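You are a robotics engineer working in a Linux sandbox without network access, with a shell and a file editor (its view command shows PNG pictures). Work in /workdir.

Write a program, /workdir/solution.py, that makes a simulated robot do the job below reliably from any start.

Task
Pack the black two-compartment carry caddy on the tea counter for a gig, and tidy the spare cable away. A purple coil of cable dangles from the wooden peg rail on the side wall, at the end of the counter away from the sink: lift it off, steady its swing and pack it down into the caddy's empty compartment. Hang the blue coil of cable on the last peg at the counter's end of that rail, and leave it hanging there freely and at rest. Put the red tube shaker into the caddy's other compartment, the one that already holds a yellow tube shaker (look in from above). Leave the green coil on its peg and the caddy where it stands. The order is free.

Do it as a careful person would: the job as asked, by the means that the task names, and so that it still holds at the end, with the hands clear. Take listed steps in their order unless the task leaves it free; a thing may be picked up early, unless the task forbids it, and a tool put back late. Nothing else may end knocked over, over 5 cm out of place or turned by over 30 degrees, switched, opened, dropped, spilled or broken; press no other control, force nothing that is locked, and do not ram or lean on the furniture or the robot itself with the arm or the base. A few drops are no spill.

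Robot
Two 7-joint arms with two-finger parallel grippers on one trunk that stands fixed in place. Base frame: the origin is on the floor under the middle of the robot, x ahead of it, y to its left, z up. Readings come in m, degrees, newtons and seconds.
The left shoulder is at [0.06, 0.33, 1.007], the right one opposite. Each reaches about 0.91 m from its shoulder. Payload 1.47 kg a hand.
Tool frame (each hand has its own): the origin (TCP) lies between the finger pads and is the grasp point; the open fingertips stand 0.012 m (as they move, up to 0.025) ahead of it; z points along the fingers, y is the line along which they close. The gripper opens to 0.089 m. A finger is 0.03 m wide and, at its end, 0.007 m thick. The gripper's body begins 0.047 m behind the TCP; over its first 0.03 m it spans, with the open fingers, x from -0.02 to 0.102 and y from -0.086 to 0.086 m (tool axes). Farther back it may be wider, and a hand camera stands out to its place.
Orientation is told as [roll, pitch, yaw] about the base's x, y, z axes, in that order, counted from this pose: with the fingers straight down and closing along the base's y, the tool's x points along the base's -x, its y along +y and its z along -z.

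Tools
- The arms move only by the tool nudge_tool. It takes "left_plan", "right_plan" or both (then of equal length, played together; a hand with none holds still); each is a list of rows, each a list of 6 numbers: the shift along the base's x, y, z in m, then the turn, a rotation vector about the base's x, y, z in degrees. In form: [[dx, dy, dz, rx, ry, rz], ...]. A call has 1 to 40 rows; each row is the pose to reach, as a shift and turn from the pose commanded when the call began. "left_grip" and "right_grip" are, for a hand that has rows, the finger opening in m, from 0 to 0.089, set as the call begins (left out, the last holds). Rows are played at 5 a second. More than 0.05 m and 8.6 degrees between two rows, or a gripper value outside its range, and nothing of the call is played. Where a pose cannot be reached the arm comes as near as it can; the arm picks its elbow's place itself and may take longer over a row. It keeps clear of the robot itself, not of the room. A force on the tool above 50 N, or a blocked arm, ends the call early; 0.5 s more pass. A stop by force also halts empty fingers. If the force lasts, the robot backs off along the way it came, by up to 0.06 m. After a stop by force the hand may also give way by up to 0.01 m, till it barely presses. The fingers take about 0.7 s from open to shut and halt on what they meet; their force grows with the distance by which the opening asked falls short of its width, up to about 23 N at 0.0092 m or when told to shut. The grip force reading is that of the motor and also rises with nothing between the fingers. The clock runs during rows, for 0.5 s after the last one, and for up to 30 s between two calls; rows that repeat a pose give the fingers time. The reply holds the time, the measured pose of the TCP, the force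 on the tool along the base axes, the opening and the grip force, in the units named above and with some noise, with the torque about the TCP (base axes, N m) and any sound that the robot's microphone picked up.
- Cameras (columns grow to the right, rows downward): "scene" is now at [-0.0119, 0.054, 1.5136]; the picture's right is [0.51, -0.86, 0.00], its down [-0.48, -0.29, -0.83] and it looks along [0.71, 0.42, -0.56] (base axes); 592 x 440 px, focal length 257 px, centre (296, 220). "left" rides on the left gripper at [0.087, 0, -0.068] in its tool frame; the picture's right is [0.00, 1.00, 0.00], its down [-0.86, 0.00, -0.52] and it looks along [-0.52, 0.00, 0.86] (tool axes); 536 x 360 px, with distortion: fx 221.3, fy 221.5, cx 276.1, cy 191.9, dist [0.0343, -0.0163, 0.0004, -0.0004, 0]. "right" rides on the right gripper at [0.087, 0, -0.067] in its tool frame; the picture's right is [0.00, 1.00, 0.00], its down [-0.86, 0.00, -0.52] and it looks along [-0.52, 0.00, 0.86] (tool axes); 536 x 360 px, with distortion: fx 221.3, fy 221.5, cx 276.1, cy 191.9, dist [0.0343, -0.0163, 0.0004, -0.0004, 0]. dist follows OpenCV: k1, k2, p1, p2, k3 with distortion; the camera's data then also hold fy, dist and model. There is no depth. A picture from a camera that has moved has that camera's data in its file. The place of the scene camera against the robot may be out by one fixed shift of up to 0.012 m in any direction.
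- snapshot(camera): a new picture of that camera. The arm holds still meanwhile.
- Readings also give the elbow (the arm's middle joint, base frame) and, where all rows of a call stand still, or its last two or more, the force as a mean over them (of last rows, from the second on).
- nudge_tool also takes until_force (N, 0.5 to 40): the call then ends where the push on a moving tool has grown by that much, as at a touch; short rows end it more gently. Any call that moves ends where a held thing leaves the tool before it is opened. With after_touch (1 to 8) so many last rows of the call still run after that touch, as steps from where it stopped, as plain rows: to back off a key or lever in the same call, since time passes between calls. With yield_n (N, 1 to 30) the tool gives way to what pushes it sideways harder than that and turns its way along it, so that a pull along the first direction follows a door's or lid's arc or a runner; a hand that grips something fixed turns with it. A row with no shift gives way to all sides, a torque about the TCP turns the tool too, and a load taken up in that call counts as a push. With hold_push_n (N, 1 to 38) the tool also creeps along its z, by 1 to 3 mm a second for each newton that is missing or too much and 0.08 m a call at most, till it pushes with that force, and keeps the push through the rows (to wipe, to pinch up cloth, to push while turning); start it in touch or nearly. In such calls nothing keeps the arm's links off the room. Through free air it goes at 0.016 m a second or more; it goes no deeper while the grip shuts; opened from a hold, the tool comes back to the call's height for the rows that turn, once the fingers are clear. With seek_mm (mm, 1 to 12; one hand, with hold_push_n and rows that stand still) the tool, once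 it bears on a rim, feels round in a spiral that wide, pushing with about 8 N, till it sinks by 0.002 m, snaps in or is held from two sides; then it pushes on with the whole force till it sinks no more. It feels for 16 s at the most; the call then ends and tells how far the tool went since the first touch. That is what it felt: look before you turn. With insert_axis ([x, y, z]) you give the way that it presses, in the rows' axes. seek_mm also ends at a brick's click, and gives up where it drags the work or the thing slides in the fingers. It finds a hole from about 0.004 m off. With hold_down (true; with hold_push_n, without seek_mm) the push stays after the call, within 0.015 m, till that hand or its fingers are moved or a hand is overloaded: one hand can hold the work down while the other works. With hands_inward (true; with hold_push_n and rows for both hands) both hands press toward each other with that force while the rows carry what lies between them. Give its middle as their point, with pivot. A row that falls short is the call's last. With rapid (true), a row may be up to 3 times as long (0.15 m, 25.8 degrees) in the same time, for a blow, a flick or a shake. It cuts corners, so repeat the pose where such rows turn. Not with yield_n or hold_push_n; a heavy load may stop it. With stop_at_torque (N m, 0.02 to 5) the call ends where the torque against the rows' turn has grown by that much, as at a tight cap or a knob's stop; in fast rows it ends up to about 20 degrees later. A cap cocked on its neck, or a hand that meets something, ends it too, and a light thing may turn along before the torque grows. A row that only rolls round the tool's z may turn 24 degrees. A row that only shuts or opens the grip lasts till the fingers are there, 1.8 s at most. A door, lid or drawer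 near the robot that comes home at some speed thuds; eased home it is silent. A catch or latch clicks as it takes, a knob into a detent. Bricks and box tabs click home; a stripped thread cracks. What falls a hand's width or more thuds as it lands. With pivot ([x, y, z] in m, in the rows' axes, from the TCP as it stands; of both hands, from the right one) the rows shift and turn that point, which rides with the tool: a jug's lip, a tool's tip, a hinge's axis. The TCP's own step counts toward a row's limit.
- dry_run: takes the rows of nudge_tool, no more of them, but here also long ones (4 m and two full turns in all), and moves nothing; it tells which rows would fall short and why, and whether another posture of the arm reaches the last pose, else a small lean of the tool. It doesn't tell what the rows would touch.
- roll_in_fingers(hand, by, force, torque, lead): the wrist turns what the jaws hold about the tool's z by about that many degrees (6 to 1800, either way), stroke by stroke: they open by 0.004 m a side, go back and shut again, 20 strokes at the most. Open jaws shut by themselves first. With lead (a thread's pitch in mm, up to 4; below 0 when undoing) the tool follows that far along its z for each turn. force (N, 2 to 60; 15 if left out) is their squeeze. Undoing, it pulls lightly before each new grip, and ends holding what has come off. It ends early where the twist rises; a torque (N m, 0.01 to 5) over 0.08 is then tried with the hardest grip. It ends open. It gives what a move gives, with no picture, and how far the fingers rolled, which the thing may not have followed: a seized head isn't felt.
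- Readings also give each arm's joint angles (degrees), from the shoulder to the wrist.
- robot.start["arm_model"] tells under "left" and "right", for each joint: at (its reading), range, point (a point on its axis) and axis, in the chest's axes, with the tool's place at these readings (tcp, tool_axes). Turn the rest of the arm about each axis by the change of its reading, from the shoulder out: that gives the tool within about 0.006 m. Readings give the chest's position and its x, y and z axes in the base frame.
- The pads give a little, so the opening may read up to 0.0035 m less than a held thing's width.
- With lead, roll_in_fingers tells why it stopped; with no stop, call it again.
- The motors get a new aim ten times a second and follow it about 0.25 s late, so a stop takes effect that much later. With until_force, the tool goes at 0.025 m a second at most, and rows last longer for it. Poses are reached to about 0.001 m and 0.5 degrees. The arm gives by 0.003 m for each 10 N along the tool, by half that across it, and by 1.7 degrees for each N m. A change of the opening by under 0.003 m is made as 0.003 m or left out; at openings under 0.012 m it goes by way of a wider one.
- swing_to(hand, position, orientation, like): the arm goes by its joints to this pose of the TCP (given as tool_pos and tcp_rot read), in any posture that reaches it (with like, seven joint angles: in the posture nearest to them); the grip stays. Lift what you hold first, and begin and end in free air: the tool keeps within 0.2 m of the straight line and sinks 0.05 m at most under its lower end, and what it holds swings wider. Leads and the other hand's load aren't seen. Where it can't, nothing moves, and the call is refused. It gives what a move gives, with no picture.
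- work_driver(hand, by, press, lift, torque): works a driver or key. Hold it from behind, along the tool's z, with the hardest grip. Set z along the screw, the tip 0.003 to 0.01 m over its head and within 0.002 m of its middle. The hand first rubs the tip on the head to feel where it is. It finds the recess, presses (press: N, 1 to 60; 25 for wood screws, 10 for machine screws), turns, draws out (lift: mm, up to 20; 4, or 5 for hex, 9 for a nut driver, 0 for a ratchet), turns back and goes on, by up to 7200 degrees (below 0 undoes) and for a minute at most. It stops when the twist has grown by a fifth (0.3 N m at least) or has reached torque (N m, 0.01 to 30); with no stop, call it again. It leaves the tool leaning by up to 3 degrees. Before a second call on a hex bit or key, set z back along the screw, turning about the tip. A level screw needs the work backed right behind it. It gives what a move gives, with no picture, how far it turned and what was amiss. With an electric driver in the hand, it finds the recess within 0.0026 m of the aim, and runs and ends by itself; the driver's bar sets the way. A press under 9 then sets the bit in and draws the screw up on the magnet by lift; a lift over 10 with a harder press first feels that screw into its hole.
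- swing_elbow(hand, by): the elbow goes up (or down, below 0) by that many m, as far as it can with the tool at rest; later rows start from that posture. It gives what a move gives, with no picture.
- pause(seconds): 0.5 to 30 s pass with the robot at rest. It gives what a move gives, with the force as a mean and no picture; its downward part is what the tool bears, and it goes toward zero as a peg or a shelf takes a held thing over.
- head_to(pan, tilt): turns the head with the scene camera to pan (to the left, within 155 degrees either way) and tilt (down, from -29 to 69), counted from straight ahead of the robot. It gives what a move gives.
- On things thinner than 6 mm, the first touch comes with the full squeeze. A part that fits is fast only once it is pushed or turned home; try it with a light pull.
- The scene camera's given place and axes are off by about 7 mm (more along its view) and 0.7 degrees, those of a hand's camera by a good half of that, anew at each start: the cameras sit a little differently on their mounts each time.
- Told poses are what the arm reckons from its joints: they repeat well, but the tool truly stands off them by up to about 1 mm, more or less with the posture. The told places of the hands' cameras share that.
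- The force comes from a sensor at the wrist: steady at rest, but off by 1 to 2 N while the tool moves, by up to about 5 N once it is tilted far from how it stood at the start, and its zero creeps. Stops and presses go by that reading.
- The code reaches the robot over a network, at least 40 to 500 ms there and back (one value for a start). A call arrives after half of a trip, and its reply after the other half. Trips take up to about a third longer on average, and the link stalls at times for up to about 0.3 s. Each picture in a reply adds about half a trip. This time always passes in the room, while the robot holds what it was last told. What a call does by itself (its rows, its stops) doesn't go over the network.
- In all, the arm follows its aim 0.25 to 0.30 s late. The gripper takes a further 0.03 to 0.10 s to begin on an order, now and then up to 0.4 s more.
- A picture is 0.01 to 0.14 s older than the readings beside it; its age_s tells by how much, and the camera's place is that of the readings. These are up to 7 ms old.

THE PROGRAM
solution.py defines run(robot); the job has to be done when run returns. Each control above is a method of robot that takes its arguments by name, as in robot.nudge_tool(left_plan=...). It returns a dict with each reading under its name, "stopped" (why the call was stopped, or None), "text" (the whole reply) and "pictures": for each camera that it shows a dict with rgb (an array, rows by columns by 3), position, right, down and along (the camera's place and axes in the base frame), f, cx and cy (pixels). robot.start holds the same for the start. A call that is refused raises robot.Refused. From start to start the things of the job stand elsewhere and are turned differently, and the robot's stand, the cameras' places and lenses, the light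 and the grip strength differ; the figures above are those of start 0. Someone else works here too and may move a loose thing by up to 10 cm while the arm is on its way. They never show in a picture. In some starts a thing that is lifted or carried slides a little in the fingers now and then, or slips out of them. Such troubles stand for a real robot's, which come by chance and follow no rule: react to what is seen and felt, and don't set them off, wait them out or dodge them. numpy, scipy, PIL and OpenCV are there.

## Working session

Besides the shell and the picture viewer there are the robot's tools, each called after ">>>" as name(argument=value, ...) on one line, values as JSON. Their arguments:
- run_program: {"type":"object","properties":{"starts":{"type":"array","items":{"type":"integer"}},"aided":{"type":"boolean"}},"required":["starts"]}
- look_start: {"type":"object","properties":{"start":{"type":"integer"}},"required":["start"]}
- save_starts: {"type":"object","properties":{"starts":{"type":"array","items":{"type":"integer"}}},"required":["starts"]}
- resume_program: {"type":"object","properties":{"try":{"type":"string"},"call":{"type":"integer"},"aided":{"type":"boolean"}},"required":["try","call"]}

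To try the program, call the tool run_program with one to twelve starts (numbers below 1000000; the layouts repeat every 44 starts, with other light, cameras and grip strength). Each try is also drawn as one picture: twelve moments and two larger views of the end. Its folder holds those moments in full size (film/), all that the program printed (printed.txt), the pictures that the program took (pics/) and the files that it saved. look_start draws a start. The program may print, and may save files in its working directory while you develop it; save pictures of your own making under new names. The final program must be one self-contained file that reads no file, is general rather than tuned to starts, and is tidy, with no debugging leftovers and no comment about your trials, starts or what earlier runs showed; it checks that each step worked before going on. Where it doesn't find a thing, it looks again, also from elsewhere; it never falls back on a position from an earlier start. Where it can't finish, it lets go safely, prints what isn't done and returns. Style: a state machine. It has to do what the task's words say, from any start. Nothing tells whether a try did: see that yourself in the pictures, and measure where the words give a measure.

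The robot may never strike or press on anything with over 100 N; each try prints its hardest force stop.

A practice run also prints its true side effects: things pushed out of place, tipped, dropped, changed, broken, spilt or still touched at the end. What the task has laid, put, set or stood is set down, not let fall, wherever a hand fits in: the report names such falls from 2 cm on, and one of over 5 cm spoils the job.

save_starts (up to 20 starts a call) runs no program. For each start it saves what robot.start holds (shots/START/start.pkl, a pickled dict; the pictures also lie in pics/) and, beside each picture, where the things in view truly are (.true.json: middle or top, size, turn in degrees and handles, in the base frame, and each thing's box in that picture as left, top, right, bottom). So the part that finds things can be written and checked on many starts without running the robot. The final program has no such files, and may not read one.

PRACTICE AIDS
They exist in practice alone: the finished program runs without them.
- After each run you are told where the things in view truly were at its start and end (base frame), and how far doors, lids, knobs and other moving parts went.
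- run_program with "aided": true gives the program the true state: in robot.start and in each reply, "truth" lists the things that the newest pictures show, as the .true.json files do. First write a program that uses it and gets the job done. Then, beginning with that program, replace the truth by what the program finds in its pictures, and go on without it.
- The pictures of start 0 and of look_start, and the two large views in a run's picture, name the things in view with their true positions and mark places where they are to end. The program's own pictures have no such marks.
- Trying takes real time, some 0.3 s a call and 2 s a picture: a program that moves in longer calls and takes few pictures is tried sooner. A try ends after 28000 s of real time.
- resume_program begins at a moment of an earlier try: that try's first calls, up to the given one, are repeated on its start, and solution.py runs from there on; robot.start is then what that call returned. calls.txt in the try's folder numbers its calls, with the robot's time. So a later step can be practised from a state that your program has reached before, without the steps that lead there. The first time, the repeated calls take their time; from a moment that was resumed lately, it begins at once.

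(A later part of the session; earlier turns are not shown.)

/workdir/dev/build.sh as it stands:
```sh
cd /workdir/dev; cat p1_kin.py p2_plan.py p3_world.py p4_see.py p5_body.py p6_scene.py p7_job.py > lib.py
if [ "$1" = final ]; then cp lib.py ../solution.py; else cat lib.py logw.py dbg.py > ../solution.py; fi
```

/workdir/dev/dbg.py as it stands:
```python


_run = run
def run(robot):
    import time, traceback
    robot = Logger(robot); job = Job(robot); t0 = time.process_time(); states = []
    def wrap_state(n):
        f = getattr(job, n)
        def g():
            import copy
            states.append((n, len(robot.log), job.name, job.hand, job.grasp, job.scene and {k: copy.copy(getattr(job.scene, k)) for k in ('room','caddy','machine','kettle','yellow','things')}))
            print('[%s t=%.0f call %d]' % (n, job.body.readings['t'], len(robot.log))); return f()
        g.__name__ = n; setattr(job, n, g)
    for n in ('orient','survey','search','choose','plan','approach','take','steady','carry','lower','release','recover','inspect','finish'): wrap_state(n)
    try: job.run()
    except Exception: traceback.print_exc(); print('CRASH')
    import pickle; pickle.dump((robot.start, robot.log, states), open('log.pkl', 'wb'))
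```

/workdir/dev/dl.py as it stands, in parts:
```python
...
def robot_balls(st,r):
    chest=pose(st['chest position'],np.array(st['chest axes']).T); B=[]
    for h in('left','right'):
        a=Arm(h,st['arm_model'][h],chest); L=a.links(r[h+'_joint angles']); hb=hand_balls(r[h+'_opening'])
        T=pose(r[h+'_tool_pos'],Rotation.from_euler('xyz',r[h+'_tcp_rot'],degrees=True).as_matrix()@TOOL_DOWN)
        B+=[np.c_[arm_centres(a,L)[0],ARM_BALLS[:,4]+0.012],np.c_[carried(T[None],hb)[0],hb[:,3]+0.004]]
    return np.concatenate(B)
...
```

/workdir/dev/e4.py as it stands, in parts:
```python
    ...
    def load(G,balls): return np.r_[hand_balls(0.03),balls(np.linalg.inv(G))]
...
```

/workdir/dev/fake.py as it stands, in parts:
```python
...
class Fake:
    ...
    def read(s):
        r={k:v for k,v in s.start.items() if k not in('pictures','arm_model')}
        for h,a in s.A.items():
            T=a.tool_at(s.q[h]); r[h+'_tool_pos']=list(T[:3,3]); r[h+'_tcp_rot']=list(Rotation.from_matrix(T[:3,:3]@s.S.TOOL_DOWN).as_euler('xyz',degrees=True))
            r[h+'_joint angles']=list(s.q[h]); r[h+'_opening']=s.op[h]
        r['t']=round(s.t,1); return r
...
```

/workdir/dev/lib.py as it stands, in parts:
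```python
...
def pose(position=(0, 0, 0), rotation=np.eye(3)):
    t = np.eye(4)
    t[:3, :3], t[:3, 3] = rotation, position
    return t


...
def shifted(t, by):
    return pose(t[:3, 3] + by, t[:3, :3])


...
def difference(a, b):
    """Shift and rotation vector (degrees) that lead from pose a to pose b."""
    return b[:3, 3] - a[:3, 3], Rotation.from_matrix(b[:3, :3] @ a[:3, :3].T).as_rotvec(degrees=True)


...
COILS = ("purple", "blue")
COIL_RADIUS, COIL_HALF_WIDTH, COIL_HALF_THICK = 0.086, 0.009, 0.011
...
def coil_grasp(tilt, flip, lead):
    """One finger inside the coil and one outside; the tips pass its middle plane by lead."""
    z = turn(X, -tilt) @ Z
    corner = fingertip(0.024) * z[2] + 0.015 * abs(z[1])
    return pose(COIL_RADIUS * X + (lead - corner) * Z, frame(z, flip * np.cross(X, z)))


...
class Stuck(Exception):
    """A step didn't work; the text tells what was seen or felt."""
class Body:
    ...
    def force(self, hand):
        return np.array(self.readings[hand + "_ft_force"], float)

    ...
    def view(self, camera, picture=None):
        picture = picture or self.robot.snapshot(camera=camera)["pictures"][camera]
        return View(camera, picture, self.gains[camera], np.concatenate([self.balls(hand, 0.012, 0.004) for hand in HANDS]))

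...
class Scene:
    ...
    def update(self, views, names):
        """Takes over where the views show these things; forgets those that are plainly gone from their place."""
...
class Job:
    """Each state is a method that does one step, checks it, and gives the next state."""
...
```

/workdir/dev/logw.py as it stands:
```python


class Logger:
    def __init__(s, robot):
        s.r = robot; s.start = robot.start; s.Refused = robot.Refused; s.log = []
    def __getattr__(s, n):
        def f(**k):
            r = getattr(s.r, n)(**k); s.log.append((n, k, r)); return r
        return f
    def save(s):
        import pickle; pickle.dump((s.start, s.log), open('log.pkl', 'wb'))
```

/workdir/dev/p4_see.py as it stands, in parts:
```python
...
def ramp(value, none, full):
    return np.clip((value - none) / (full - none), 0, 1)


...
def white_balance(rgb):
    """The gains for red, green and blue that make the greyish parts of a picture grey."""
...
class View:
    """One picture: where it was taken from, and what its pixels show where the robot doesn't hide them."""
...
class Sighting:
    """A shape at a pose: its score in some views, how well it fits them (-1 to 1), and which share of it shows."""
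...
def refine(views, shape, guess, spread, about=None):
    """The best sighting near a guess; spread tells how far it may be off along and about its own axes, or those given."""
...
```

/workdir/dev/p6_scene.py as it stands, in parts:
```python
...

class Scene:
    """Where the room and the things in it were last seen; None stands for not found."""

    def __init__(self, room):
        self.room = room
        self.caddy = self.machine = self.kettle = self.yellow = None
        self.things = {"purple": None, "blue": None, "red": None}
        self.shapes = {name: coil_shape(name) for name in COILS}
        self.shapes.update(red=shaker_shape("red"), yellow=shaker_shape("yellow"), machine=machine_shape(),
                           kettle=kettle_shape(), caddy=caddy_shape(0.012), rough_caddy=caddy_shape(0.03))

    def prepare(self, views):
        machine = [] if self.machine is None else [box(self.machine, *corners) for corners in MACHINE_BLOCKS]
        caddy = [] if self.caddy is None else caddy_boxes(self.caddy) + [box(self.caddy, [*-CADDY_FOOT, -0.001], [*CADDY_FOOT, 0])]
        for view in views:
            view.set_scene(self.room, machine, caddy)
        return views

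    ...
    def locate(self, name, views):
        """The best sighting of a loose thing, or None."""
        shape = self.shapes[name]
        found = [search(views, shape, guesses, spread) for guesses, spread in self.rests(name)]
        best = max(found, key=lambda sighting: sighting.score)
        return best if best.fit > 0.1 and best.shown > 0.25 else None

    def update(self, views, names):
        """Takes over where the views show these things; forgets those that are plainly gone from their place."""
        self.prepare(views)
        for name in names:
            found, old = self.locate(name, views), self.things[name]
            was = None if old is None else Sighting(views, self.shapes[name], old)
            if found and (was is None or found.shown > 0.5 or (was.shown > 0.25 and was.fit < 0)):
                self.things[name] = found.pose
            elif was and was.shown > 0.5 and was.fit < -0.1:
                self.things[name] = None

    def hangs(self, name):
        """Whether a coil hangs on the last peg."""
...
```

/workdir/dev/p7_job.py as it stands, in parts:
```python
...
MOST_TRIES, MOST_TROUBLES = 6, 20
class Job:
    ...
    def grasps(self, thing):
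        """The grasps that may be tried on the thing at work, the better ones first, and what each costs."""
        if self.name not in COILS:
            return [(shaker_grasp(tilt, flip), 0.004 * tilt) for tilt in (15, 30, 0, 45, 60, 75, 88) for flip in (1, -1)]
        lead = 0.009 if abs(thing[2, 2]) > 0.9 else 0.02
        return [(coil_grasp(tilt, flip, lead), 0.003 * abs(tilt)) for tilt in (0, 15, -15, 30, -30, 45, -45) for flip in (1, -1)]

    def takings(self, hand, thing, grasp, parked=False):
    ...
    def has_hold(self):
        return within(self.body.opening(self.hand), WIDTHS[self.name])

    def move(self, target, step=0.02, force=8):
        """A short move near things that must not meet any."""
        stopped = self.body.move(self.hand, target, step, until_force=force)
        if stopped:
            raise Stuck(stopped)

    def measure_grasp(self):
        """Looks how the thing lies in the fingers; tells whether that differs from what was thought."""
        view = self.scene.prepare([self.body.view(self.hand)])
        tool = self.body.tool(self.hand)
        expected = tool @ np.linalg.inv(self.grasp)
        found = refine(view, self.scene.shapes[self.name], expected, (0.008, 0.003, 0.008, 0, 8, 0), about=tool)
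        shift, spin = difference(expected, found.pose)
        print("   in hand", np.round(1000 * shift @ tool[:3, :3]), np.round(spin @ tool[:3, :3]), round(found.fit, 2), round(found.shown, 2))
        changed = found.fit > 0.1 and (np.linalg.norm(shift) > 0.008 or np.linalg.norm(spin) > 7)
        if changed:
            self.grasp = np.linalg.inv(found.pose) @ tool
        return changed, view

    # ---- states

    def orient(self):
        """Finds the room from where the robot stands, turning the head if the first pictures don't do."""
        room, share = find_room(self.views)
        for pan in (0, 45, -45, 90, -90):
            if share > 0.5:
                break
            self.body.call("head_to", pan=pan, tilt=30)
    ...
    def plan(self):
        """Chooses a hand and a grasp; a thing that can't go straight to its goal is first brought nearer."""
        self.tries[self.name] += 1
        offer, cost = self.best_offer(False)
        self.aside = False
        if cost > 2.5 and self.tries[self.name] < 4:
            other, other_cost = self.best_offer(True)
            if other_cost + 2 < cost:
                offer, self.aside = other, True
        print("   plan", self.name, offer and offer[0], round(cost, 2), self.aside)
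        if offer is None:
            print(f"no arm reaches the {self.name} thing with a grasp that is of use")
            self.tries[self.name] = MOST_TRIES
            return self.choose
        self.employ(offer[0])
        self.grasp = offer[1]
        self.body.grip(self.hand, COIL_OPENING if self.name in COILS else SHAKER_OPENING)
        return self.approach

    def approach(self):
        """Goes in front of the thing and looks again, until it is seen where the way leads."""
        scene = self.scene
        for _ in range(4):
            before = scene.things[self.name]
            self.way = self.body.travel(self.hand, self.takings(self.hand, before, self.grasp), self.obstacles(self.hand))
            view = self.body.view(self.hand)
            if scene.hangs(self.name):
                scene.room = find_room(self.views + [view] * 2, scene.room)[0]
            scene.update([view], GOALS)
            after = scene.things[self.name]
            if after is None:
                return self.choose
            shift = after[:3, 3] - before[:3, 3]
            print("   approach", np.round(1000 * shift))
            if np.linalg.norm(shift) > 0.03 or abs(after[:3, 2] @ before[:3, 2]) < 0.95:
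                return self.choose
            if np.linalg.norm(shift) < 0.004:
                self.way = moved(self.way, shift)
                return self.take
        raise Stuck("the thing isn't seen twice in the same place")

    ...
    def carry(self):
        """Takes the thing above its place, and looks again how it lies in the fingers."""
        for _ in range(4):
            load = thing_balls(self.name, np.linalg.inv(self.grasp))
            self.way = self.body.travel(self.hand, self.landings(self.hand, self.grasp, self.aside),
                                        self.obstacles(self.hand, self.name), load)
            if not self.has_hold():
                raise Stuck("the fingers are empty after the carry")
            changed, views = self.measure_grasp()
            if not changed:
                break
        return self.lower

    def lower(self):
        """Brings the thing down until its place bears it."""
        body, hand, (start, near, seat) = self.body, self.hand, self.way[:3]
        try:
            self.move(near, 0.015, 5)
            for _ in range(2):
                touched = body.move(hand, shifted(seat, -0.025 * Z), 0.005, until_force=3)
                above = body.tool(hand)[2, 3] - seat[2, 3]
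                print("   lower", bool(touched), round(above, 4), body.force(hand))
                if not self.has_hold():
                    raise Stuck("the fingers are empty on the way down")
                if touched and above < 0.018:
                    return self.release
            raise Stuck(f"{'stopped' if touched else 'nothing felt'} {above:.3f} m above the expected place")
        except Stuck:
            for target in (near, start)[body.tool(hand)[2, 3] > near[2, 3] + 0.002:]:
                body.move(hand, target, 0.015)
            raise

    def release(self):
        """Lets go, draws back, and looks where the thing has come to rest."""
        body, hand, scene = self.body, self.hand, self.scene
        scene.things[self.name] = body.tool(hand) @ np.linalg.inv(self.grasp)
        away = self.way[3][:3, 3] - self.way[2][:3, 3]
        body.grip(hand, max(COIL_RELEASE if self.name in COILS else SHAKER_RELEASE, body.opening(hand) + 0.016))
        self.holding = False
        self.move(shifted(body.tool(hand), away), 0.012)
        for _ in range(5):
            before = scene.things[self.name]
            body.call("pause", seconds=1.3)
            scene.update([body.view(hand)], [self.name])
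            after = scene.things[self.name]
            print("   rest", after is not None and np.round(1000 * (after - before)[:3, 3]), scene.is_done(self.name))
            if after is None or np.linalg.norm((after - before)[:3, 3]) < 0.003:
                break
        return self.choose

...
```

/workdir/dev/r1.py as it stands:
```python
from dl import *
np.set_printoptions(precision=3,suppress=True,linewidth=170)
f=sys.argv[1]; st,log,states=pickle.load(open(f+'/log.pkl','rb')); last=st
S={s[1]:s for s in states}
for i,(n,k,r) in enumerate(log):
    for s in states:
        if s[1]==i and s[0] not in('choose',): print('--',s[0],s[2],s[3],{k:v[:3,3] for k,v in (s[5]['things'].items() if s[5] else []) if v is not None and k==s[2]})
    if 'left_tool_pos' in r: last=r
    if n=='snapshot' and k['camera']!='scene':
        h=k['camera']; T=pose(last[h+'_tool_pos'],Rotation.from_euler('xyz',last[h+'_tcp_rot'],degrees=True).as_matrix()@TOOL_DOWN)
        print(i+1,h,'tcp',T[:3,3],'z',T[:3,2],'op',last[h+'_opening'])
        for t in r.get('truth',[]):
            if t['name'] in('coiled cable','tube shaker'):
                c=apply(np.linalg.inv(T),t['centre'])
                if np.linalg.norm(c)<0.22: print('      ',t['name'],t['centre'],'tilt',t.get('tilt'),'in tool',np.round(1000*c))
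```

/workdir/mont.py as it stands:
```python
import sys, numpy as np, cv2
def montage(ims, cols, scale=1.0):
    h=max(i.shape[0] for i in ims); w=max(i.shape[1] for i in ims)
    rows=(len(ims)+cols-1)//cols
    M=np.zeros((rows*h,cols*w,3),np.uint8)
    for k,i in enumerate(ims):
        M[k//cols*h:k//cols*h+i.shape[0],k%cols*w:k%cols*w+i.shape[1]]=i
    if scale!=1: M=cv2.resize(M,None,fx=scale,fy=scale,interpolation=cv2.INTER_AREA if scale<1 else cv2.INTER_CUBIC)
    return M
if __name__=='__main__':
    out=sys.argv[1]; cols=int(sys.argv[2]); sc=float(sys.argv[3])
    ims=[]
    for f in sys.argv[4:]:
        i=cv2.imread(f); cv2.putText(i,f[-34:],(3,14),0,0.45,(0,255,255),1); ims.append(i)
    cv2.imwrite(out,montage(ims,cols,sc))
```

```bash
cd /workdir/dev && python3 - <<'E'
import re
p=open('p7_job.py').read()
a=p.index("    def measure_grasp(self):"); b=p.index("    # ---- states")
p=p[:a]+'''    def measure_grasp(self):
        """Looks how the thing lies in the fingers; tells whether that differs from what was thought."""
        views = self.scene.prepare([self.body.view(self.hand)])
        tool, shape = self.body.tool(self.hand), self.scene.shapes[self.name]
        expected = tool @ np.linalg.inv(self.grasp)
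        if self.name in COILS:
            found = refine(views, shape, expected, (0.003, 0, 0.007, 7, 7, 0), about=expected @ pose(COIL_RADIUS * X))
        else:
            found = refine(views, shape, expected, (0.007, 0, 0.007, 0, 8, 0), about=tool)
        shift, spin = difference(expected, found.pose)
        print("   in hand", np.round(1000 * shift @ tool[:3, :3]), np.round(spin @ tool[:3, :3]), round(found.fit, 2), round(found.shown, 2))
        changed = found.fit > 0.1 and (np.linalg.norm(shift) > 0.009 or np.linalg.norm(spin) > 8)
        if changed:
            self.grasp = np.linalg.inv(found.pose) @ tool
        return changed

'''+p[b:]
p=p.replace('''            changed, views = self.measure_grasp()
            if not changed:
''','''            if not self.measure_grasp():
''')
a=p.index("    def lower(self):"); b=p.index("    def release(self):")
p=p[:a]+'''    def lower(self):
        """Brings the thing down until its place bears it."""
        body, hand, (start, near, seat) = self.body, self.hand, self.way[:3]
        try:
            stopped = body.move(hand, near, 0.015, until_force=4)
            if np.linalg.norm(difference(body.tool(hand), near)[0]) > 0.015:
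                raise Stuck(stopped or "the arm falls short of the place")
            last = np.inf
            for _ in range(3):
                here = body.tool(hand)
                touched = body.move(hand, shifted(here, (seat[2, 3] - 0.025 - here[2, 3]) * Z), 0.005, until_force=3)
                above = body.tool(hand)[2, 3] - seat[2, 3]
                print("   lower", bool(touched), round(above, 4), body.force(hand))
                if not self.has_hold():
                    raise Stuck("the fingers are empty on the way down")
                if not touched:
                    raise Stuck("nothing bears the thing where its place was seen")
                if above < 0.012 or (above < 0.03 and last - above < 0.003):
                    return self.release
                last = above
            raise Stuck(f"the thing is stopped {above:.3f} m above its place")
        except Stuck:
            if body.tool(hand)[2, 3] < near[2, 3]:
                body.move(hand, near, 0.015)
            body.move(hand, start, 0.015)
            raise

'''+p[b:]
p=p.replace('''        return [(coil_grasp(tilt, flip, lead), 0.003 * abs(tilt)) for tilt in (0, 15, -15, 30, -30, 45, -45) for flip in (1, -1)]
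''','''        grasps = [(coil_grasp(tilt, flip, lead), 0.003 * abs(tilt)) for tilt in (0, 15, -15, 30, -30, 45, -45) for flip in (1, -1)]
        edge_on = [ramp(-(grasp @ self.body.cameras["left"])[2, 3], 0.06, 0.01) for grasp, _ in grasps]
        return [(grasp, cost + 0.5 * share) for (grasp, cost), share in zip(grasps, edge_on)]
''')
p=p.replace('''            print(f"no arm reaches the {self.name} thing with a grasp that is of use")
            self.tries[self.name] = MOST_TRIES
            return self.choose
''','''            print(f"no arm reaches the {self.name} thing with a grasp that is of use")
            self.tries[self.name] += 2
            self.scene.things[self.name] = None
            return self.choose
''')
open('p7_job.py','w').write(p)
p=open('p6_scene.py').read()
p=p.replace('''            was = None if old is None else Sighting(views, self.shapes[name], old)
            if found and (was is None or found.shown > 0.5 or (was.shown > 0.25 and was.fit < 0)):
                self.things[name] = found.pose
            elif was and was.shown > 0.5 and was.fit < -0.1:
                self.things[name] = None
''','''            was = None if old is None else Sighting(views, self.shapes[name], old)
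            if found and (was is None or (was.shown > 0.25 and was.fit < 0)
                          or (found.shown > 0.5 and (alike(old, found.pose) or was.fit < 0.5 * found.fit))):
                self.things[name] = found.pose
            elif was and was.shown > 0.5 and was.fit < -0.1:
                self.things[name] = None
''')
p=p.replace('''

class Scene:''','''

def alike(a, b):
    """Whether two poses of a round thing are nearly the same."""
    return np.linalg.norm(a[:3, 3] - b[:3, 3]) < 0.03 and abs(a[:3, 2] @ b[:3, 2]) > 0.95


class Scene:''')
p=p.replace('''        best = max(found, key=lambda sighting: sighting.score)
''','''        best = max(found, key=lambda sighting: sighting.score * (1 if sighting is found[0] else 0.8))
''')
open('p6_scene.py','w').write(p)
p=open('p7_job.py').read()
p=p.replace("if np.linalg.norm(shift) > 0.03 or abs(after[:3, 2] @ before[:3, 2]) < 0.95:","if not alike(before, after):")
open('p7_job.py','w').write(p)
E
sh build.sh
```

```text
(no output)
```

>>> run_program(starts=[0,1,2,3], aided=true)

```text
start 0: the program ran to its end; ended at 387 s after 124 calls; force stops 0; side effects: none; picture: runs/012_start0/film.png
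truly, at the start (base frame, m): coiled cable middle [0.37, 0.546, 1.297], turned 0.0 degrees; coiled cable middle [0.58, 0.401, 0.921], turned 180.0 degrees; right cable peg top [0.37, 0.505, 1.374], turned 0.0 degrees; tube shaker middle [0.737, 0.42, 0.97], turned 24.0 degrees; carry caddy middle [0.583, 0.091, 1.015], turned 90.0 degrees
truly, at the end (base frame, m): coiled cable middle [0.545, 0.074, 1.002], turned 102.0 degrees; caddy top [0.525, 0.091, 0.914], turned 90.0 degrees; tube shaker middle [0.546, 0.414, 0.97], turned 174.0 degrees; caddy top [0.642, 0.091, 0.914], turned 90.0 degrees; carry caddy middle [0.584, 0.091, 1.015], turned 90.0 degrees; coffee machine pod lever middle [0.785, 0.211, 1.145], turned to -0.0 degrees (shut 0.0, open 95.0); tube shaker middle [0.668, -0.043, 0.974], turned 0.0 degrees
truly, parts that move: coffee machine pod lever turns from 0 (shut) to 95 (open) degrees: -0 at the start, -0 to -0 on the way, -0 at the end; kettle switch turns from 0 (shut) to 14 (open) degrees: -0 at the start, -0 to -0 on the way, -0 at the end; kettle lid turns from 0 (shut) to 82 (open) degrees: -0 at the start, -0 to -0 on the way, -0 at the end; top tea counter drawer slides from 0 (shut) to 475 (open) mm: 0 at the start, 0 to 0 on the way, 0 at the end; second tea counter drawer slides from 0 (shut) to 475 (open) mm: 0 at the start, 0 to 0 on the way, 0 at the end
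62 0.56
   width 0.0252
[steady t=83 call 21]
   force [-0.5  0.4 -2.5]
   in hand [ 0. -4. -1.] [3. 1. 2.] 0.66 0.51
[carry t=85 call 23]
   in hand [ 0. -3. -0.] [4. 2. 2.] 0.76 0.5
[lower t=98 call 26]
   lower True -0.0038 [ 0.6 -0.2 -0.9]
[release t=108 call 28]
   rest [ 19. -16.  -3.] True
   rest [ 0. -0. -0.] True
[choose t=120 call 34]
[plan t=120 call 34]
   plan blue left 0.0 False
[approach t=124 call 35]
   approach [-3. -1.  0.]
[take t=139 call 38]
   there 0.64 0.68
   width 0.0228
[steady t=155 call 44]
   force [-0.4  0.6 -2. ]
   in hand [-0.  2. -4.] [-1. -1.  0.] 0.6 0.58
[carry t=157 call 46]
   in hand [-0.  2. -5.] [0. 2. 0.] 0.58 0.59
[lower t=168 call 49]
   lower True 0.0072 [-0.7  0.2 -2.3]
[release t=177 call 51]
   rest [-1.  2. -9.] True
   rest [ 0. -0.  0.] True
[choose t=189 call 57]
[plan t=189 call 57]
   plan red left inf True
[approach t=200 call 58]
   approach [-1.  2.  0.]
[take t=209 call 61]
   there 0.89 1.0
   width 0.0476
[steady t=226 call 67]
   force [ 0.1  0.2 -0.7]
   in hand [ 2. -0. -9.] [-0.  4. -0.] 0.85 0.82
[carry t=228 call 69]
   in hand [ 0.  0. -0.] [-0. -1.  0.] 0.91 0.81
[lower t=242 call 72]
   lower True 0.0093 [0.  0.1 0.4]
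[release t=247 call 74]
   rest [-8.  8. -9.] False
   rest [ 0. -0.  0.] False
[choose t=260 call 80]
[plan t=260 call 80]
   plan red left inf True
[approach t=274 call 81]
   approach [ 0. -1.  0.]
[take t=276 call 83]
   there 0.95 1.0
   width 0.048
[steady t=292 call 89]
   force [-0.5  0.4 -0.5]
   in hand [ 2.  0. -8.] [-0.  5. -0.] 0.91 0.83
[carry t=294 call 91]
   in hand [ 2. -0. -8.] [-0.  5. -0.] 0.91 0.83
[lower t=297 call 93]
   lower True -0.0002 [-0.5  0.5  0.5]
[release t=303 call 95]
   rest [ 1. -0.  0.] False
[choose t=311 call 99]
[plan t=311 call 99]
   plan red left inf True
[approach t=325 call 100]
   approach [-1.  0.  0.]
[take t=327 call 102]
   there 0.95 1.0
   width 0.0476
[steady t=343 call 108]
   force [-0.7  0.6 -0.4]
   in hand [ 2. -0. -8.] [ 0.  5. -0.] 0.91 0.83
[carry t=345 call 110]
   in hand [ 2. -0. -7.] [-0.  5. -0.] 0.91 0.83
[lower t=348 call 112]
   lower True -0.0001 [-0.1  0.9  0.1]
[release t=354 call 114]
   rest [1. 0. 0.] False
[choose t=363 call 118]
[plan t=363 call 118]
   plan red None inf False
no arm reaches the red thing with a grasp that is of use
[choose t=363 call 118]
[inspect t=363 call 118]
[choose t=386 call 124]
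[finish t=386 call 124]
not done: the red shaker isn't in the yellow shaker's compartment

start 1: the program ran to its end; ended at 310 s after 108 calls; force stops 0; side effects: none; picture: runs/012_start1/film.png
truly, at the start (base frame, m): coiled cable middle [0.719, 0.054, 1.297], turned -45.0 degrees; coiled cable middle [0.762, -0.199, 0.921], turned 135.0 degrees; right cable peg top [0.689, 0.025, 1.374], turned -45.0 degrees; tube shaker middle [0.897, -0.287, 0.97], turned -78.0 degrees; coiled cable middle [0.393, 0.379, 1.297], turned -45.0 degrees; carry caddy middle [0.545, -0.421, 1.015], turned 45.0 degrees; tube shaker middle [0.51, -0.575, 0.974], turned -45.0 degrees
truly, at the end (base frame, m): coiled cable middle [0.517, -0.395, 1.003], turned 105.0 degrees; caddy top [0.504, -0.381, 0.914], turned 45.0 degrees; coiled cable middle [0.708, 0.043, 1.301], turned 137.0 degrees; right cable peg top [0.689, 0.025, 1.374], turned -45.0 degrees; tube shaker middle [0.505, -0.681, 0.934], turned -79.0 degrees; caddy top [0.586, -0.464, 0.914], turned 45.0 degrees; coiled cable middle [0.393, 0.379, 1.297], turned -45.0 degrees; carry caddy middle [0.545, -0.422, 1.015], turned 45.0 degrees; coffee machine pod lever middle [0.773, -0.479, 1.145], turned to -0.0 degrees (shut 0.0, open 95.0); tube shaker middle [0.509, -0.577, 0.974], turned -45.0 degrees
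truly, parts that move: coffee machine pod lever turns from 0 (shut) to 95 (open) degrees: -0 at the start, -0 to -0 on the way, -0 at the end; kettle switch turns from 0 (shut) to 14 (open) degrees: -0 at the start, -0 to -0 on the way, -0 at the end; kettle lid turns from 0 (shut) to 82 (open) degrees: -0 at the start, -0 to -0 on the way, -0 at the end; coffee machine brew button slides from 0 (shut) to 2 (open) mm: -0 at the start, -0 to -0 on the way, -0 at the end; top tea counter drawer slides from 0 (shut) to 475 (open) mm: 0 at the start, 0 to 0 on the way, 0 at the end; second tea counter drawer slides from 0 (shut) to 475 (open) mm: 0 at the start, 0 to 0 on the way, 0 at the end; tap spout turns from 0 (shut) to 60 (open) degrees: 0 at the start, 0 to 0 on the way, 0 at the end
[orient t=0 call 0]
[survey t=0 call 0]
[choose t=21 call 10]
[plan t=21 call 10]
   plan purple right 0.33 False
[approach t=39 call 11]
   approach [-7. 10.  0.]
   approach [-0.  1. -0.]
[take t=62 call 18]
   there 0.41 0.57
   width 0.0227
[steady t=80 call 23]
   force [ 0.  -0.2 -2.2]
   in hand [ 1.  4. -1.] [ 3. -2.  2.] 0.42 0.48
[carry t=81 call 25]
   in hand [  9.   6. -16.] [6. 4. 3.] 0.57 0.45
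   in hand [-1.  1.  1.] [-3.  1. -1.] 0.55 0.46
[lower t=95 call 30]
   lower True 0.004 [ 0.  -0.8  0.1]
[release t=103 call 32]
   rest [  5. -11.  -4.] True
   rest [-1.  1. -0.] True
[choose t=113 call 38]
[plan t=113 call 38]
   plan blue right 0.0 False
[approach t=116 call 39]
   approach [-2.  0.  0.]
[take t=138 call 47]
   there 0.48 0.65
   width 0.028
[steady t=152 call 53]
   force [ 0.6 -0.1 -2.4]
   in hand [-0. -2. -5.] [ 2. -1.  0.] 0.53 0.61
[carry t=154 call 55]
   in hand [-0. -1.  1.] [ 4. -3.  0.] 0.52 0.63
[lower t=164 call 58]
   lower True -0.0013 [0.1 0.  0. ]
[release t=172 call 60]
   rest [ 2.  1. -0.] True
[choose t=180 call 64]
[plan t=180 call 64]
   plan red right inf True
[approach t=189 call 65]
   approach [-7.  2.  0.]
   approach [ 0. -1.  0.]
[take t=205 call 71]
   there 0.8 0.98
   width 0.0476
take (red): stopped in row 5 (right hand): the held thing left the tool; the commanded pose is now the measured one
[recover t=218 call 77]
[choose t=218 call 79]
[plan t=218 call 79]
   plan red right inf True
[approach t=230 call 80]
   approach [ 18. -11.   0.]
approach (red): the right arm has no free way there
[recover t=231 call 82]
[choose t=231 call 84]
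[plan t=231 call 84]
   plan red right inf True
[approach t=245 call 85]
   approach [0. 0. 0.]
[take t=251 call 89]
   there 0.83 0.95
   width 0.0479
[steady t=266 call 95]
   force [ 0.4  0.  -0.8]
   in hand [  5.  -0. -21.] [-0. 15. -0.] 0.79 0.74
[carry t=267 call 97]
carry (red): stopped in row 38 (right hand): the held thing left the tool; the commanded pose is now the measured one
[recover t=292 call 100]
[choose t=292 call 102]
[plan t=292 call 102]
   plan red None inf False
no arm reaches the red thing with a grasp that is of use
[choose t=292 call 102]
[inspect t=292 call 102]
[choose t=310 call 108]
[finish t=310 call 108]
not done: the red shaker isn't in the yellow shaker's compartment

start 2: the program ran to its end; ended at 148 s after 67 calls; force stops 0; side effects: hung coil purple is still touched; picture: runs/012_start2/film.png
truly, at the start (base frame, m): coiled cable middle [0.37, 0.496, 1.297], turned 0.0 degrees; coiled cable middle [0.58, 0.279, 0.921], turned 180.0 degrees; right cable peg top [0.37, 0.455, 1.374], turned 0.0 degrees; tube shaker middle [0.725, 0.325, 0.97], turned -7.0 degrees
truly, at the end (base frame, m): coiled cable middle [0.535, -0.025, 1.148], turned -101.0 degrees; coiled cable middle [0.58, 0.279, 0.921], turned 180.0 degrees; right cable peg top [0.37, 0.455, 1.374], turned 0.0 degrees; tube shaker middle [0.725, 0.325, 0.97], turned -7.0 degrees; carry caddy middle [0.583, -0.031, 1.015], turned 90.0 degrees; coffee machine pod lever middle [0.785, 0.089, 1.145], turned to -0.0 degrees (shut 0.0, open 95.0); tube shaker middle [0.667, -0.165, 0.974], turned 0.0 degrees; coffee machine middle [0.878, 0.089, 1.022], turned -90.0 degrees
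truly, parts that move: coffee machine pod lever turns from 0 (shut) to 95 (open) degrees: -0 at the start, -0 to -0 on the way, -0 at the end; kettle switch turns from 0 (shut) to 14 (open) degrees: -0 at the start, -0 to -0 on the way, -0 at the end; kettle lid turns from 0 (shut) to 82 (open) degrees: -0 at the start, -0 to -0 on the way, -0 at the end
8 call 43]
   force [-0.6 -0.3 -2.3]
   in hand [ 0.  2. -3.] [4. 2. 2.] 0.39 0.42
[carry t=120 call 45]
carry (purple): there is no free place on the counter
[recover t=120 call 45]
[steady t=120 call 45]
   force [-0.4 -0.2 -2.2]
   in hand [ 0.  2. -3.] [4. 2. 2.] 0.38 0.42
[carry t=123 call 47]
carry (purple): there is no free place on the counter
[recover t=123 call 47]
[steady t=123 call 47]
   force [-0.3 -0.2 -2.4]
   in hand [ 0.  2. -3.] [4. 2. 2.] 0.38 0.42
[carry t=125 call 49]
carry (purple): there is no free place on the counter
[recover t=125 call 49]
[steady t=125 call 49]
   force [-0.6  0.  -2.2]
   in hand [ 1.  2. -4.] [4. 2. 2.] 0.38 0.42
[carry t=128 call 51]
carry (purple): there is no free place on the counter
[recover t=128 call 51]
[steady t=128 call 51]
   force [-0.6 -0.2 -2.5]
   in hand [ 0.  2. -3.] [4. 2. 2.] 0.38 0.42
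[carry t=130 call 53]
carry (purple): there is no free place on the counter
[recover t=130 call 53]
[steady t=130 call 53]
   force [-0.6 -0.1 -2.1]
   in hand [ 0.  2. -3.] [4. 2. 2.] 0.39 0.42
[carry t=132 call 55]
carry (purple): there is no free place on the counter
[recover t=132 call 55]
[steady t=132 call 55]
   force [-0.6  0.  -2.1]
   in hand [ 0.  2. -3.] [4. 2. 2.] 0.38 0.42
[carry t=135 call 57]
carry (purple): there is no free place on the counter
[recover t=135 call 57]
[steady t=135 call 57]
   force [-0.4 -0.2 -2.2]
   in hand [ 0.  2. -3.] [4. 2. 2.] 0.38 0.42
[carry t=138 call 59]
carry (purple): there is no free place on the counter
[recover t=138 call 59]
[steady t=138 call 59]
   force [-0.5  0.1 -2.2]
   in hand [ 0.  2. -3.] [4. 2. 2.] 0.38 0.42
[carry t=140 call 61]
carry (purple): there is no free place on the counter
[recover t=140 call 61]
[steady t=140 call 61]
   force [-0.6  0.  -2.5]
   in hand [ 0.  2. -3.] [4. 2. 2.] 0.39 0.42
[carry t=142 call 63]
carry (purple): there is no free place on the counter
[recover t=142 call 63]
[steady t=142 call 63]
   force [-0.5  0.1 -2.4]
   in hand [ 0.  2. -3.] [4. 2. 2.] 0.38 0.42
[carry t=145 call 65]
carry (purple): there is no free place on the counter
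[recover t=145 call 65]
[steady t=145 call 65]
   force [-0.5 -0.1 -2.2]
   in hand [ 0.  2. -3.] [4. 2. 2.] 0.38 0.42
[carry t=147 call 67]
carry (purple): there is no free place on the counter
[finish t=147 call 67]
not done: the purple coil isn't packed in the caddy's empty compartment; the blue coil doesn't hang on the last peg; the red shaker isn't in the yellow shaker's compartment

start 3: the program ran to its end; ended at 368 s after 140 calls; force stops 0; side effects: none; picture: runs/012_start3/film.png
truly, at the start (base frame, m): coiled cable middle [0.719, 0.054, 1.297], turned -45.0 degrees; caddy top [0.435, -0.448, 0.914], turned 45.0 degrees; coiled cable middle [0.674, -0.26, 0.921], turned -50.0 degrees; right cable peg top [0.689, 0.025, 1.374], turned -45.0 degrees; tube shaker middle [0.768, -0.413, 0.97], turned -50.0 degrees; coiled cable middle [0.393, 0.379, 1.297], turned -45.0 degrees; carry caddy middle [0.477, -0.489, 1.015], turned 45.0 degrees; tube shaker middle [0.441, -0.644, 0.974], turned -45.0 degrees; coffee machine pod lever middle [0.704, -0.548, 1.145], turned to -0.0 degrees (shut 0.0, open 95.0)
truly, at the end (base frame, m): coiled cable middle [0.446, -0.459, 1.002], turned 49.0 degrees; caddy top [0.435, -0.448, 0.914], turned 45.0 degrees; coiled cable middle [0.696, 0.036, 1.301], turned -48.0 degrees; right cable peg top [0.689, 0.025, 1.374], turned -45.0 degrees; tube shaker middle [0.768, -0.413, 0.97], turned -50.0 degrees; coiled cable middle [0.393, 0.379, 1.297], turned -45.0 degrees; carry caddy middle [0.477, -0.49, 1.015], turned 45.0 degrees; coffee machine pod lever middle [0.704, -0.548, 1.145], turned to -0.0 degrees (shut 0.0, open 95.0); tube shaker middle [0.441, -0.644, 0.974], turned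 -45.0 degrees
truly, parts that move: coffee machine pod lever turns from 0 (shut) to 95 (open) degrees: -0 at the start, -0 to -0 on the way, -0 at the end; kettle lid turns from 0 (shut) to 82 (open) degrees: -0 at the start, -0 to -0 on the way, -0 at the end; kettle switch turns from 0 (shut) to 14 (open) degrees: -0 at the start, -0 to -0 on the way, -0 at the end; coffee machine brew button slides from 0 (shut) to 2 (open) mm: -0 at the start, -0 to -0 on the way, -0 at the end; top tea counter drawer slides from 0 (shut) to 475 (open) mm: 0 at the start, 0 to 0 on the way, 0 at the end; second tea counter drawer slides from 0 (shut) to 475 (open) mm: 0 at the start, 0 to 0 on the way, 0 at the end

   width 0.0295
[steady t=88 call 24]
   force [ 0.1  0.4 -1.5]
   in hand [ 3. -6. -6.] [0. 2. 0.] 0.54 0.51
[carry t=89 call 26]
   in hand [  9.  -4. -19.] [-7. 10. -4.] 0.79 0.48
   in hand [ 0.  0. -1.] [ 2. -1.  1.] 0.77 0.48
[lower t=110 call 33]
   lower True -0.0043 [-0.2  0.1 -1.8]
[release t=119 call 35]
   rest [0. 0. 0.] True
[choose t=127 call 39]
[plan t=127 call 39]
   plan blue right 0.0 False
[approach t=130 call 40]
   approach [6. 2. 0.]
   approach [-1.  0.  0.]
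[take t=148 call 46]
   there 0.49 0.69
   width 0.0228
[steady t=163 call 52]
   force [ 0.2  0.  -2.5]
   in hand [0. 2. 7.] [ 1. -5. -0.] 0.5 0.62
[carry t=165 call 54]
   in hand [-0.  2. 10.] [-0. -3. -0.] 0.49 0.65
   in hand [-0. -0.  1.] [ 1. -0.  0.] 0.52 0.64
[lower t=178 call 59]
   lower True -0.0023 [-0.6  0.6 -1. ]
[release t=187 call 61]
   rest [-10.  -2.   7.] True
   rest [ 0. -0.  0.] True
[choose t=198 call 67]
[plan t=198 call 67]
   plan red right 2.3 False
[approach t=205 call 68]
   approach [0. 0. 0.]
[take t=214 call 71]
   there -0.9 1.0
take (red): the thing isn't seen between the fingers
[recover t=228 call 77]
[choose t=228 call 79]
[plan t=228 call 79]
   plan red right 2.3 False
[approach t=238 call 80]
   approach [0. 0. 0.]
[take t=240 call 82]
   there -0.92 1.0
take (red): the thing isn't seen between the fingers
[recover t=254 call 88]
[choose t=254 call 90]
[plan t=254 call 90]
   plan red right 2.3 False
[approach t=264 call 91]
   approach [0. 0. 0.]
[take t=266 call 93]
   there -0.92 1.0
take (red): the thing isn't seen between the fingers
[recover t=279 call 99]
[choose t=279 call 101]
[plan t=279 call 101]
   plan red right 2.3 False
[approach t=288 call 102]
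   approach [0. 0. 0.]
[take t=290 call 104]
   there -0.93 1.0
take (red): the thing isn't seen between the fingers
[recover t=304 call 110]
[choose t=304 call 112]
[plan t=304 call 112]
   plan red right 2.3 False
[approach t=314 call 113]
   approach [0. 0. 0.]
[take t=316 call 115]
   there -0.91 1.0
take (red): the thing isn't seen between the fingers
[recover t=329 call 121]
[choose t=329 call 123]
[plan t=329 call 123]
   plan red right 2.3 False
[approach t=339 call 124]
   approach [0. 0. 0.]
[take t=341 call 126]
   there -0.89 1.0
take (red): the thing isn't seen between the fingers
[recover t=353 call 132]
[choose t=353 call 134]
[inspect t=353 call 134]
[choose t=367 call 140]
[finish t=367 call 140]
not done: the red shaker isn't in the yellow shaker's compartment
```

```bash
cd /workdir/dev && cat > dbg.py <<'E'


_run = run
def run(robot):
    import time, traceback, builtins, copy, pickle
    global print
    trace = open('trace.txt', 'w')
    def print(*a):
        s = ' '.join(str(x) for x in a); trace.write(s + '\n'); trace.flush()
        if not s.startswith((' ', '[')): shown.append(s[:110])
    shown = []
    robot = Logger(robot); job = Job(robot); states = []
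    def wrap_state(n):
        f = getattr(job, n)
        def g():
            states.append((n, len(robot.log), job.name, job.hand, job.grasp, job.scene and {k: copy.copy(getattr(job.scene, k)) for k in ('room','caddy','machine','kettle','yellow','things')}, job.way))
            print('[%s t=%.0f call %d]' % (n, job.body.readings['t'], len(robot.log))); return f()
        g.__name__ = n; setattr(job, n, g)
    for n in STATES: wrap_state(n)
    try: job.run()
    except Exception: print('  ' + traceback.format_exc()); print('CRASH')
    builtins.print(' | '.join(shown[:3] + ['..%d..' % len(shown)] * (len(shown) > 4) + shown[3:][-1:]))
    pickle.dump((robot.start, robot.log, states), open('log.pkl', 'wb'))
STATES = [n for n in ('orient','survey','search','choose','plan','approach','take','steady','carry','lower','release','recover','inspect','give_up','finish','drag') if hasattr(Job, n)]
E
head -50 ../runs/012_start2/printed.txt; cat >> dl.py <<'E'
class Replay:
    class Refused(Exception): pass
def job_at(folder,call,state=None):
    """A Job as it stood at the last state entry with that call number."""
    st,log,states=pickle.load(open(folder+'/log.pkl','rb'))
    s=[s for s in states if s[1]==call and state in (None,s[0])][-1]
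    r=Replay(); r.start=st; J=Job(r)
    for n,k,rep in log[:call]:
        if 'left_tool_pos' in rep: J.body.readings=rep
    J.scene=Scene(s[5]['room']); J.scene.__dict__.update(s[5]); J.name,J.hand,J.grasp=s[2:5]
    if len(s)>6: J.way=s[6]
    return J,log
def view_at(folder,call):
    st,log=pickle.load(open(folder+'/log.pkl','rb'))[:2]; last=st
    for n,k,r in log[:call]:
        if 'left_tool_pos' in r: last=r
    c=k['camera']; v=View(c,r['pictures'][c],white_balance(st['pictures'][c]['rgb']),robot_balls(st,last)); v.rgb=r['pictures'][c]['rgb']; v.truth=r.get('truth'); v.cam=c; v.read=last
    return v
def sheet(folder,calls,out='/tmp/m.png',cols=3,scale=0.75):
    st,log=pickle.load(open(folder+'/log.pkl','rb'))[:2]; ims=[]
    for c in calls:
        n,k,r=log[c-1]; im=cv2.resize(np.ascontiguousarray(r['pictures'][k['camera']]['rgb'][...,::-1]),(int(536*scale),int(360*scale)),interpolation=cv2.INTER_AREA)
        cv2.putText(im,str(c),(4,14),0,0.5,(0,255,255)); ims.append(im)
    ims+=[0*ims[0]]*(-len(ims)%cols); cv2.imwrite(out,np.vstack([np.hstack(ims[i:i+cols]) for i in range(0,len(ims),cols)]))
np.set_printoptions(precision=3,suppress=True,linewidth=170)
E
cat > sh.py <<'E'
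from dl import *
f='/workdir/runs/'+sys.argv[1]; st,log=pickle.load(open(f+'/log.pkl','rb'))[:2]
a,b=int(sys.argv[2]),int(sys.argv[3]); calls=[i+1 for i,(n,k,r) in enumerate(log) if n=='snapshot' and a<=i+1<=b]
print(calls); sheet(f,calls[:12],cols=3 if len(calls)!=4 else 2)
E
python3 r1.py ../runs/012_start3 | grep -A8 "plan red" | head -24; python3 r1.py ../runs/012_start1 | sed -n '/plan red/,$p'; python3 sh.py 012_start1 64 102
```

```text
[orient t=0 call 0]
[survey t=0 call 0]
[choose t=34 call 13]
[plan t=34 call 13]
   plan purple left 0.53 False
[approach t=52 call 14]
   approach [-4. -3. -6.]
   approach [0. 0. 0.]
[take t=68 call 19]
   there 0.59 0.58
   width 0.0235
[steady t=88 call 24]
   force [-1.  -0.6 -1.8]
   in hand [  6.   8. -12.] [9. 3. 5.] 0.3 0.45
[carry t=90 call 26]
   in hand [ 3.  6. -9.] [7. 8. 5.] 0.39 0.44
carry (purple): the left arm has no free way there
[recover t=100 call 29]
[steady t=100 call 29]
   force [-0.8 -0.2 -2.4]
   in hand [ 1.  3. -5.] [6. 7. 4.] 0.39 0.44
[carry t=102 call 31]
carry (purple): the left arm has no free way there
[recover t=102 call 31]
[steady t=102 call 31]
   force [-0.6 -0.2 -2.4]
   in hand [ 0.  2. -3.] [4. 2. 2.] 0.39 0.42
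[carry t=105 call 33]
carry (purple): the left arm has no free way there
[recover t=105 call 33]
[steady t=105 call 33]
   force [-0.6 -0.1 -2.3]
   in hand [ 0.  2. -3.] [4. 2. 2.] 0.38 0.42
[carry t=108 call 35]
carry (purple): there is no free place on the counter
[recover t=108 call 35]
[steady t=108 call 35]
   force [-0.8 -0.2 -2.2]
   in hand [ 1.  2. -4.] [4. 2. 2.] 0.38 0.42
[carry t=110 call 37]
carry (purple): there is no free place on the counter
[recover t=110 call 37]
[steady t=110 call 37]
   force [-0.5 -0.3 -2.4]
   in hand [ 0.  2. -3.] [4. 2. 2.] 0.38 0.42
[carry t=113 call 39]
carry (purple): there is no free place on the counter
[recover t=113 call 39]
[steady t=113 call 39]
   force [-0.8  0.  -2.4]
-- plan red right {'red': array([ 0.772, -0.416,  0.97 ])}
-- approach red right {'red': array([ 0.772, -0.416,  0.97 ])}
71 right tcp [ 0.752 -0.382  1.092] z [ 0.255 -0.43  -0.866] op 0.0821
       tube shaker [0.768, -0.413, 0.97] tilt 0 in tool [-31.   2. 123.]
-- take red right {'red': array([ 0.772, -0.416,  0.97 ])}
74 right tcp [ 0.772 -0.417  1.009] z [ 0.25  -0.433 -0.866] op 0.0821
       tube shaker [0.768, -0.413, 0.97] tilt 0 in tool [-24.   1.  31.]
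-- recover red right {'red': array([ 0.772, -0.416,  0.97 ])}
78 right tcp [ 0.752 -0.381  1.092] z [ 0.245 -0.437 -0.865] op 0.0821
--
-- plan red right {'red': array([ 0.772, -0.416,  0.97 ])}
-- approach red right {'red': array([ 0.772, -0.416,  0.97 ])}
82 right tcp [ 0.752 -0.381  1.093] z [ 0.247 -0.43  -0.869] op 0.0821
       tube shaker [0.768, -0.413, 0.97] tilt 0 in tool [-30.   2. 124.]
-- take red right {'red': array([ 0.772, -0.416,  0.97 ])}
85 right tcp [ 0.772 -0.416  1.008] z [ 0.252 -0.433 -0.865] op 0.0821
       tube shaker [0.768, -0.413, 0.97] tilt 0 in tool [-23.   2.  31.]
-- recover red right {'red': array([ 0.772, -0.416,  0.97 ])}
89 right tcp [ 0.751 -0.382  1.093] z [ 0.251 -0.434 -0.865] op 0.0821
--
-- plan red right {'red': array([ 0.772, -0.416,  0.97 ])}
-- approach red right {'red': array([ 0.772, -0.416,  0.97 ])}
93 right tcp [ 0.752 -0.381  1.092] z [ 0.244 -0.433 -0.868] op 0.0821
       tube shaker [0.768, -0.413, 0.97] tilt 0 in tool [-30.   1. 123.]
-- plan red right {'red': array([ 0.907, -0.288,  0.97 ])}
-- approach red right {'red': array([ 0.907, -0.288,  0.97 ])}
69 right tcp [ 0.847 -0.254  1.064] z [ 0.753 -0.428 -0.5  ] op 0.0815
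       tube shaker [0.897, -0.287, 0.97] tilt 0 in tool [51. -4. 98.]
71 right tcp [ 0.84  -0.253  1.063] z [ 0.752 -0.428 -0.502] op 0.0815
       tube shaker [0.897, -0.287, 0.97] tilt 0 in tool [ 47.  -2. 104.]
-- take red right {'red': array([ 0.901, -0.287,  0.97 ])}
74 right tcp [ 0.9   -0.287  1.008] z [ 0.753 -0.424 -0.503] op 0.0815
       tube shaker [0.897, -0.287, 0.97] tilt 0 in tool [34. -1. 16.]
-- recover red right {}
78 right tcp [ 0.885 -0.278  1.065] z [ 0.75  -0.434 -0.498] op 0.0
       tube shaker [0.896, -0.29, 0.97] tilt 0 in tool [75. -5. 61.]
-- plan red right {'red': array([ 0.914, -0.298,  0.97 ])}
-- approach red right {'red': array([ 0.914, -0.298,  0.97 ])}
82 right tcp [ 0.883 -0.281  1.087] z [ 0.752 -0.429 -0.5  ] op 0.082
       tube shaker [0.895, -0.29, 0.97] tilt 0 in tool [94. -2. 71.]
-- recover red right {'red': array([ 0.932, -0.309,  0.97 ])}
83 right tcp [ 0.883 -0.281  1.087] z [ 0.752 -0.429 -0.5  ] op 0.082
       tube shaker [0.895, -0.29, 0.97] tilt 0 in tool [94. -2. 71.]
-- plan red right {'red': array([ 0.932, -0.309,  0.97 ])}
-- approach red right {'red': array([ 0.932, -0.309,  0.97 ])}
89 right tcp [ 0.898 -0.29   1.079] z [ 0.842 -0.477 -0.254] op 0.082
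       tube shaker [0.895, -0.29, 0.97] tilt 0 in tool [106.  -2.  25.]
-- take red right {'red': array([ 0.932, -0.309,  0.97 ])}
92 right tcp [ 0.931 -0.308  1.01 ] z [ 0.841 -0.477 -0.255] op 0.082
       tube shaker [0.915, -0.302, 0.97] tilt 0 in tool [43. -3. -7.]
-- steady red right {}
97 right tcp [ 0.907 -0.294  1.078] z [ 0.842 -0.473 -0.259] op 0.0479
       tube shaker [0.891, -0.286, 1.041] tilt 1 in tool [41. -0. -8.]
-- carry red right {}
-- recover red right {}
101 right tcp [ 0.392 -0.704  1.082] z [1.    0.01  0.006] op 0.0
       tube shaker [0.505, -0.681, 0.934] tilt 90 in tool [149.  21. 112.]
       tube shaker [0.509, -0.577, 0.974] tilt 0 in tool [109. 125. 117.]
-- plan red right {'red': array([ 0.518, -0.684,  0.933])}
-- inspect None right {}
106 right tcp [ 0.478 -0.37   1.265] z [ 0.356 -0.287 -0.889] op 0.0888
[64, 69, 71, 74, 78, 79, 82, 83, 84, 89, 92, 97, 101, 102]
```

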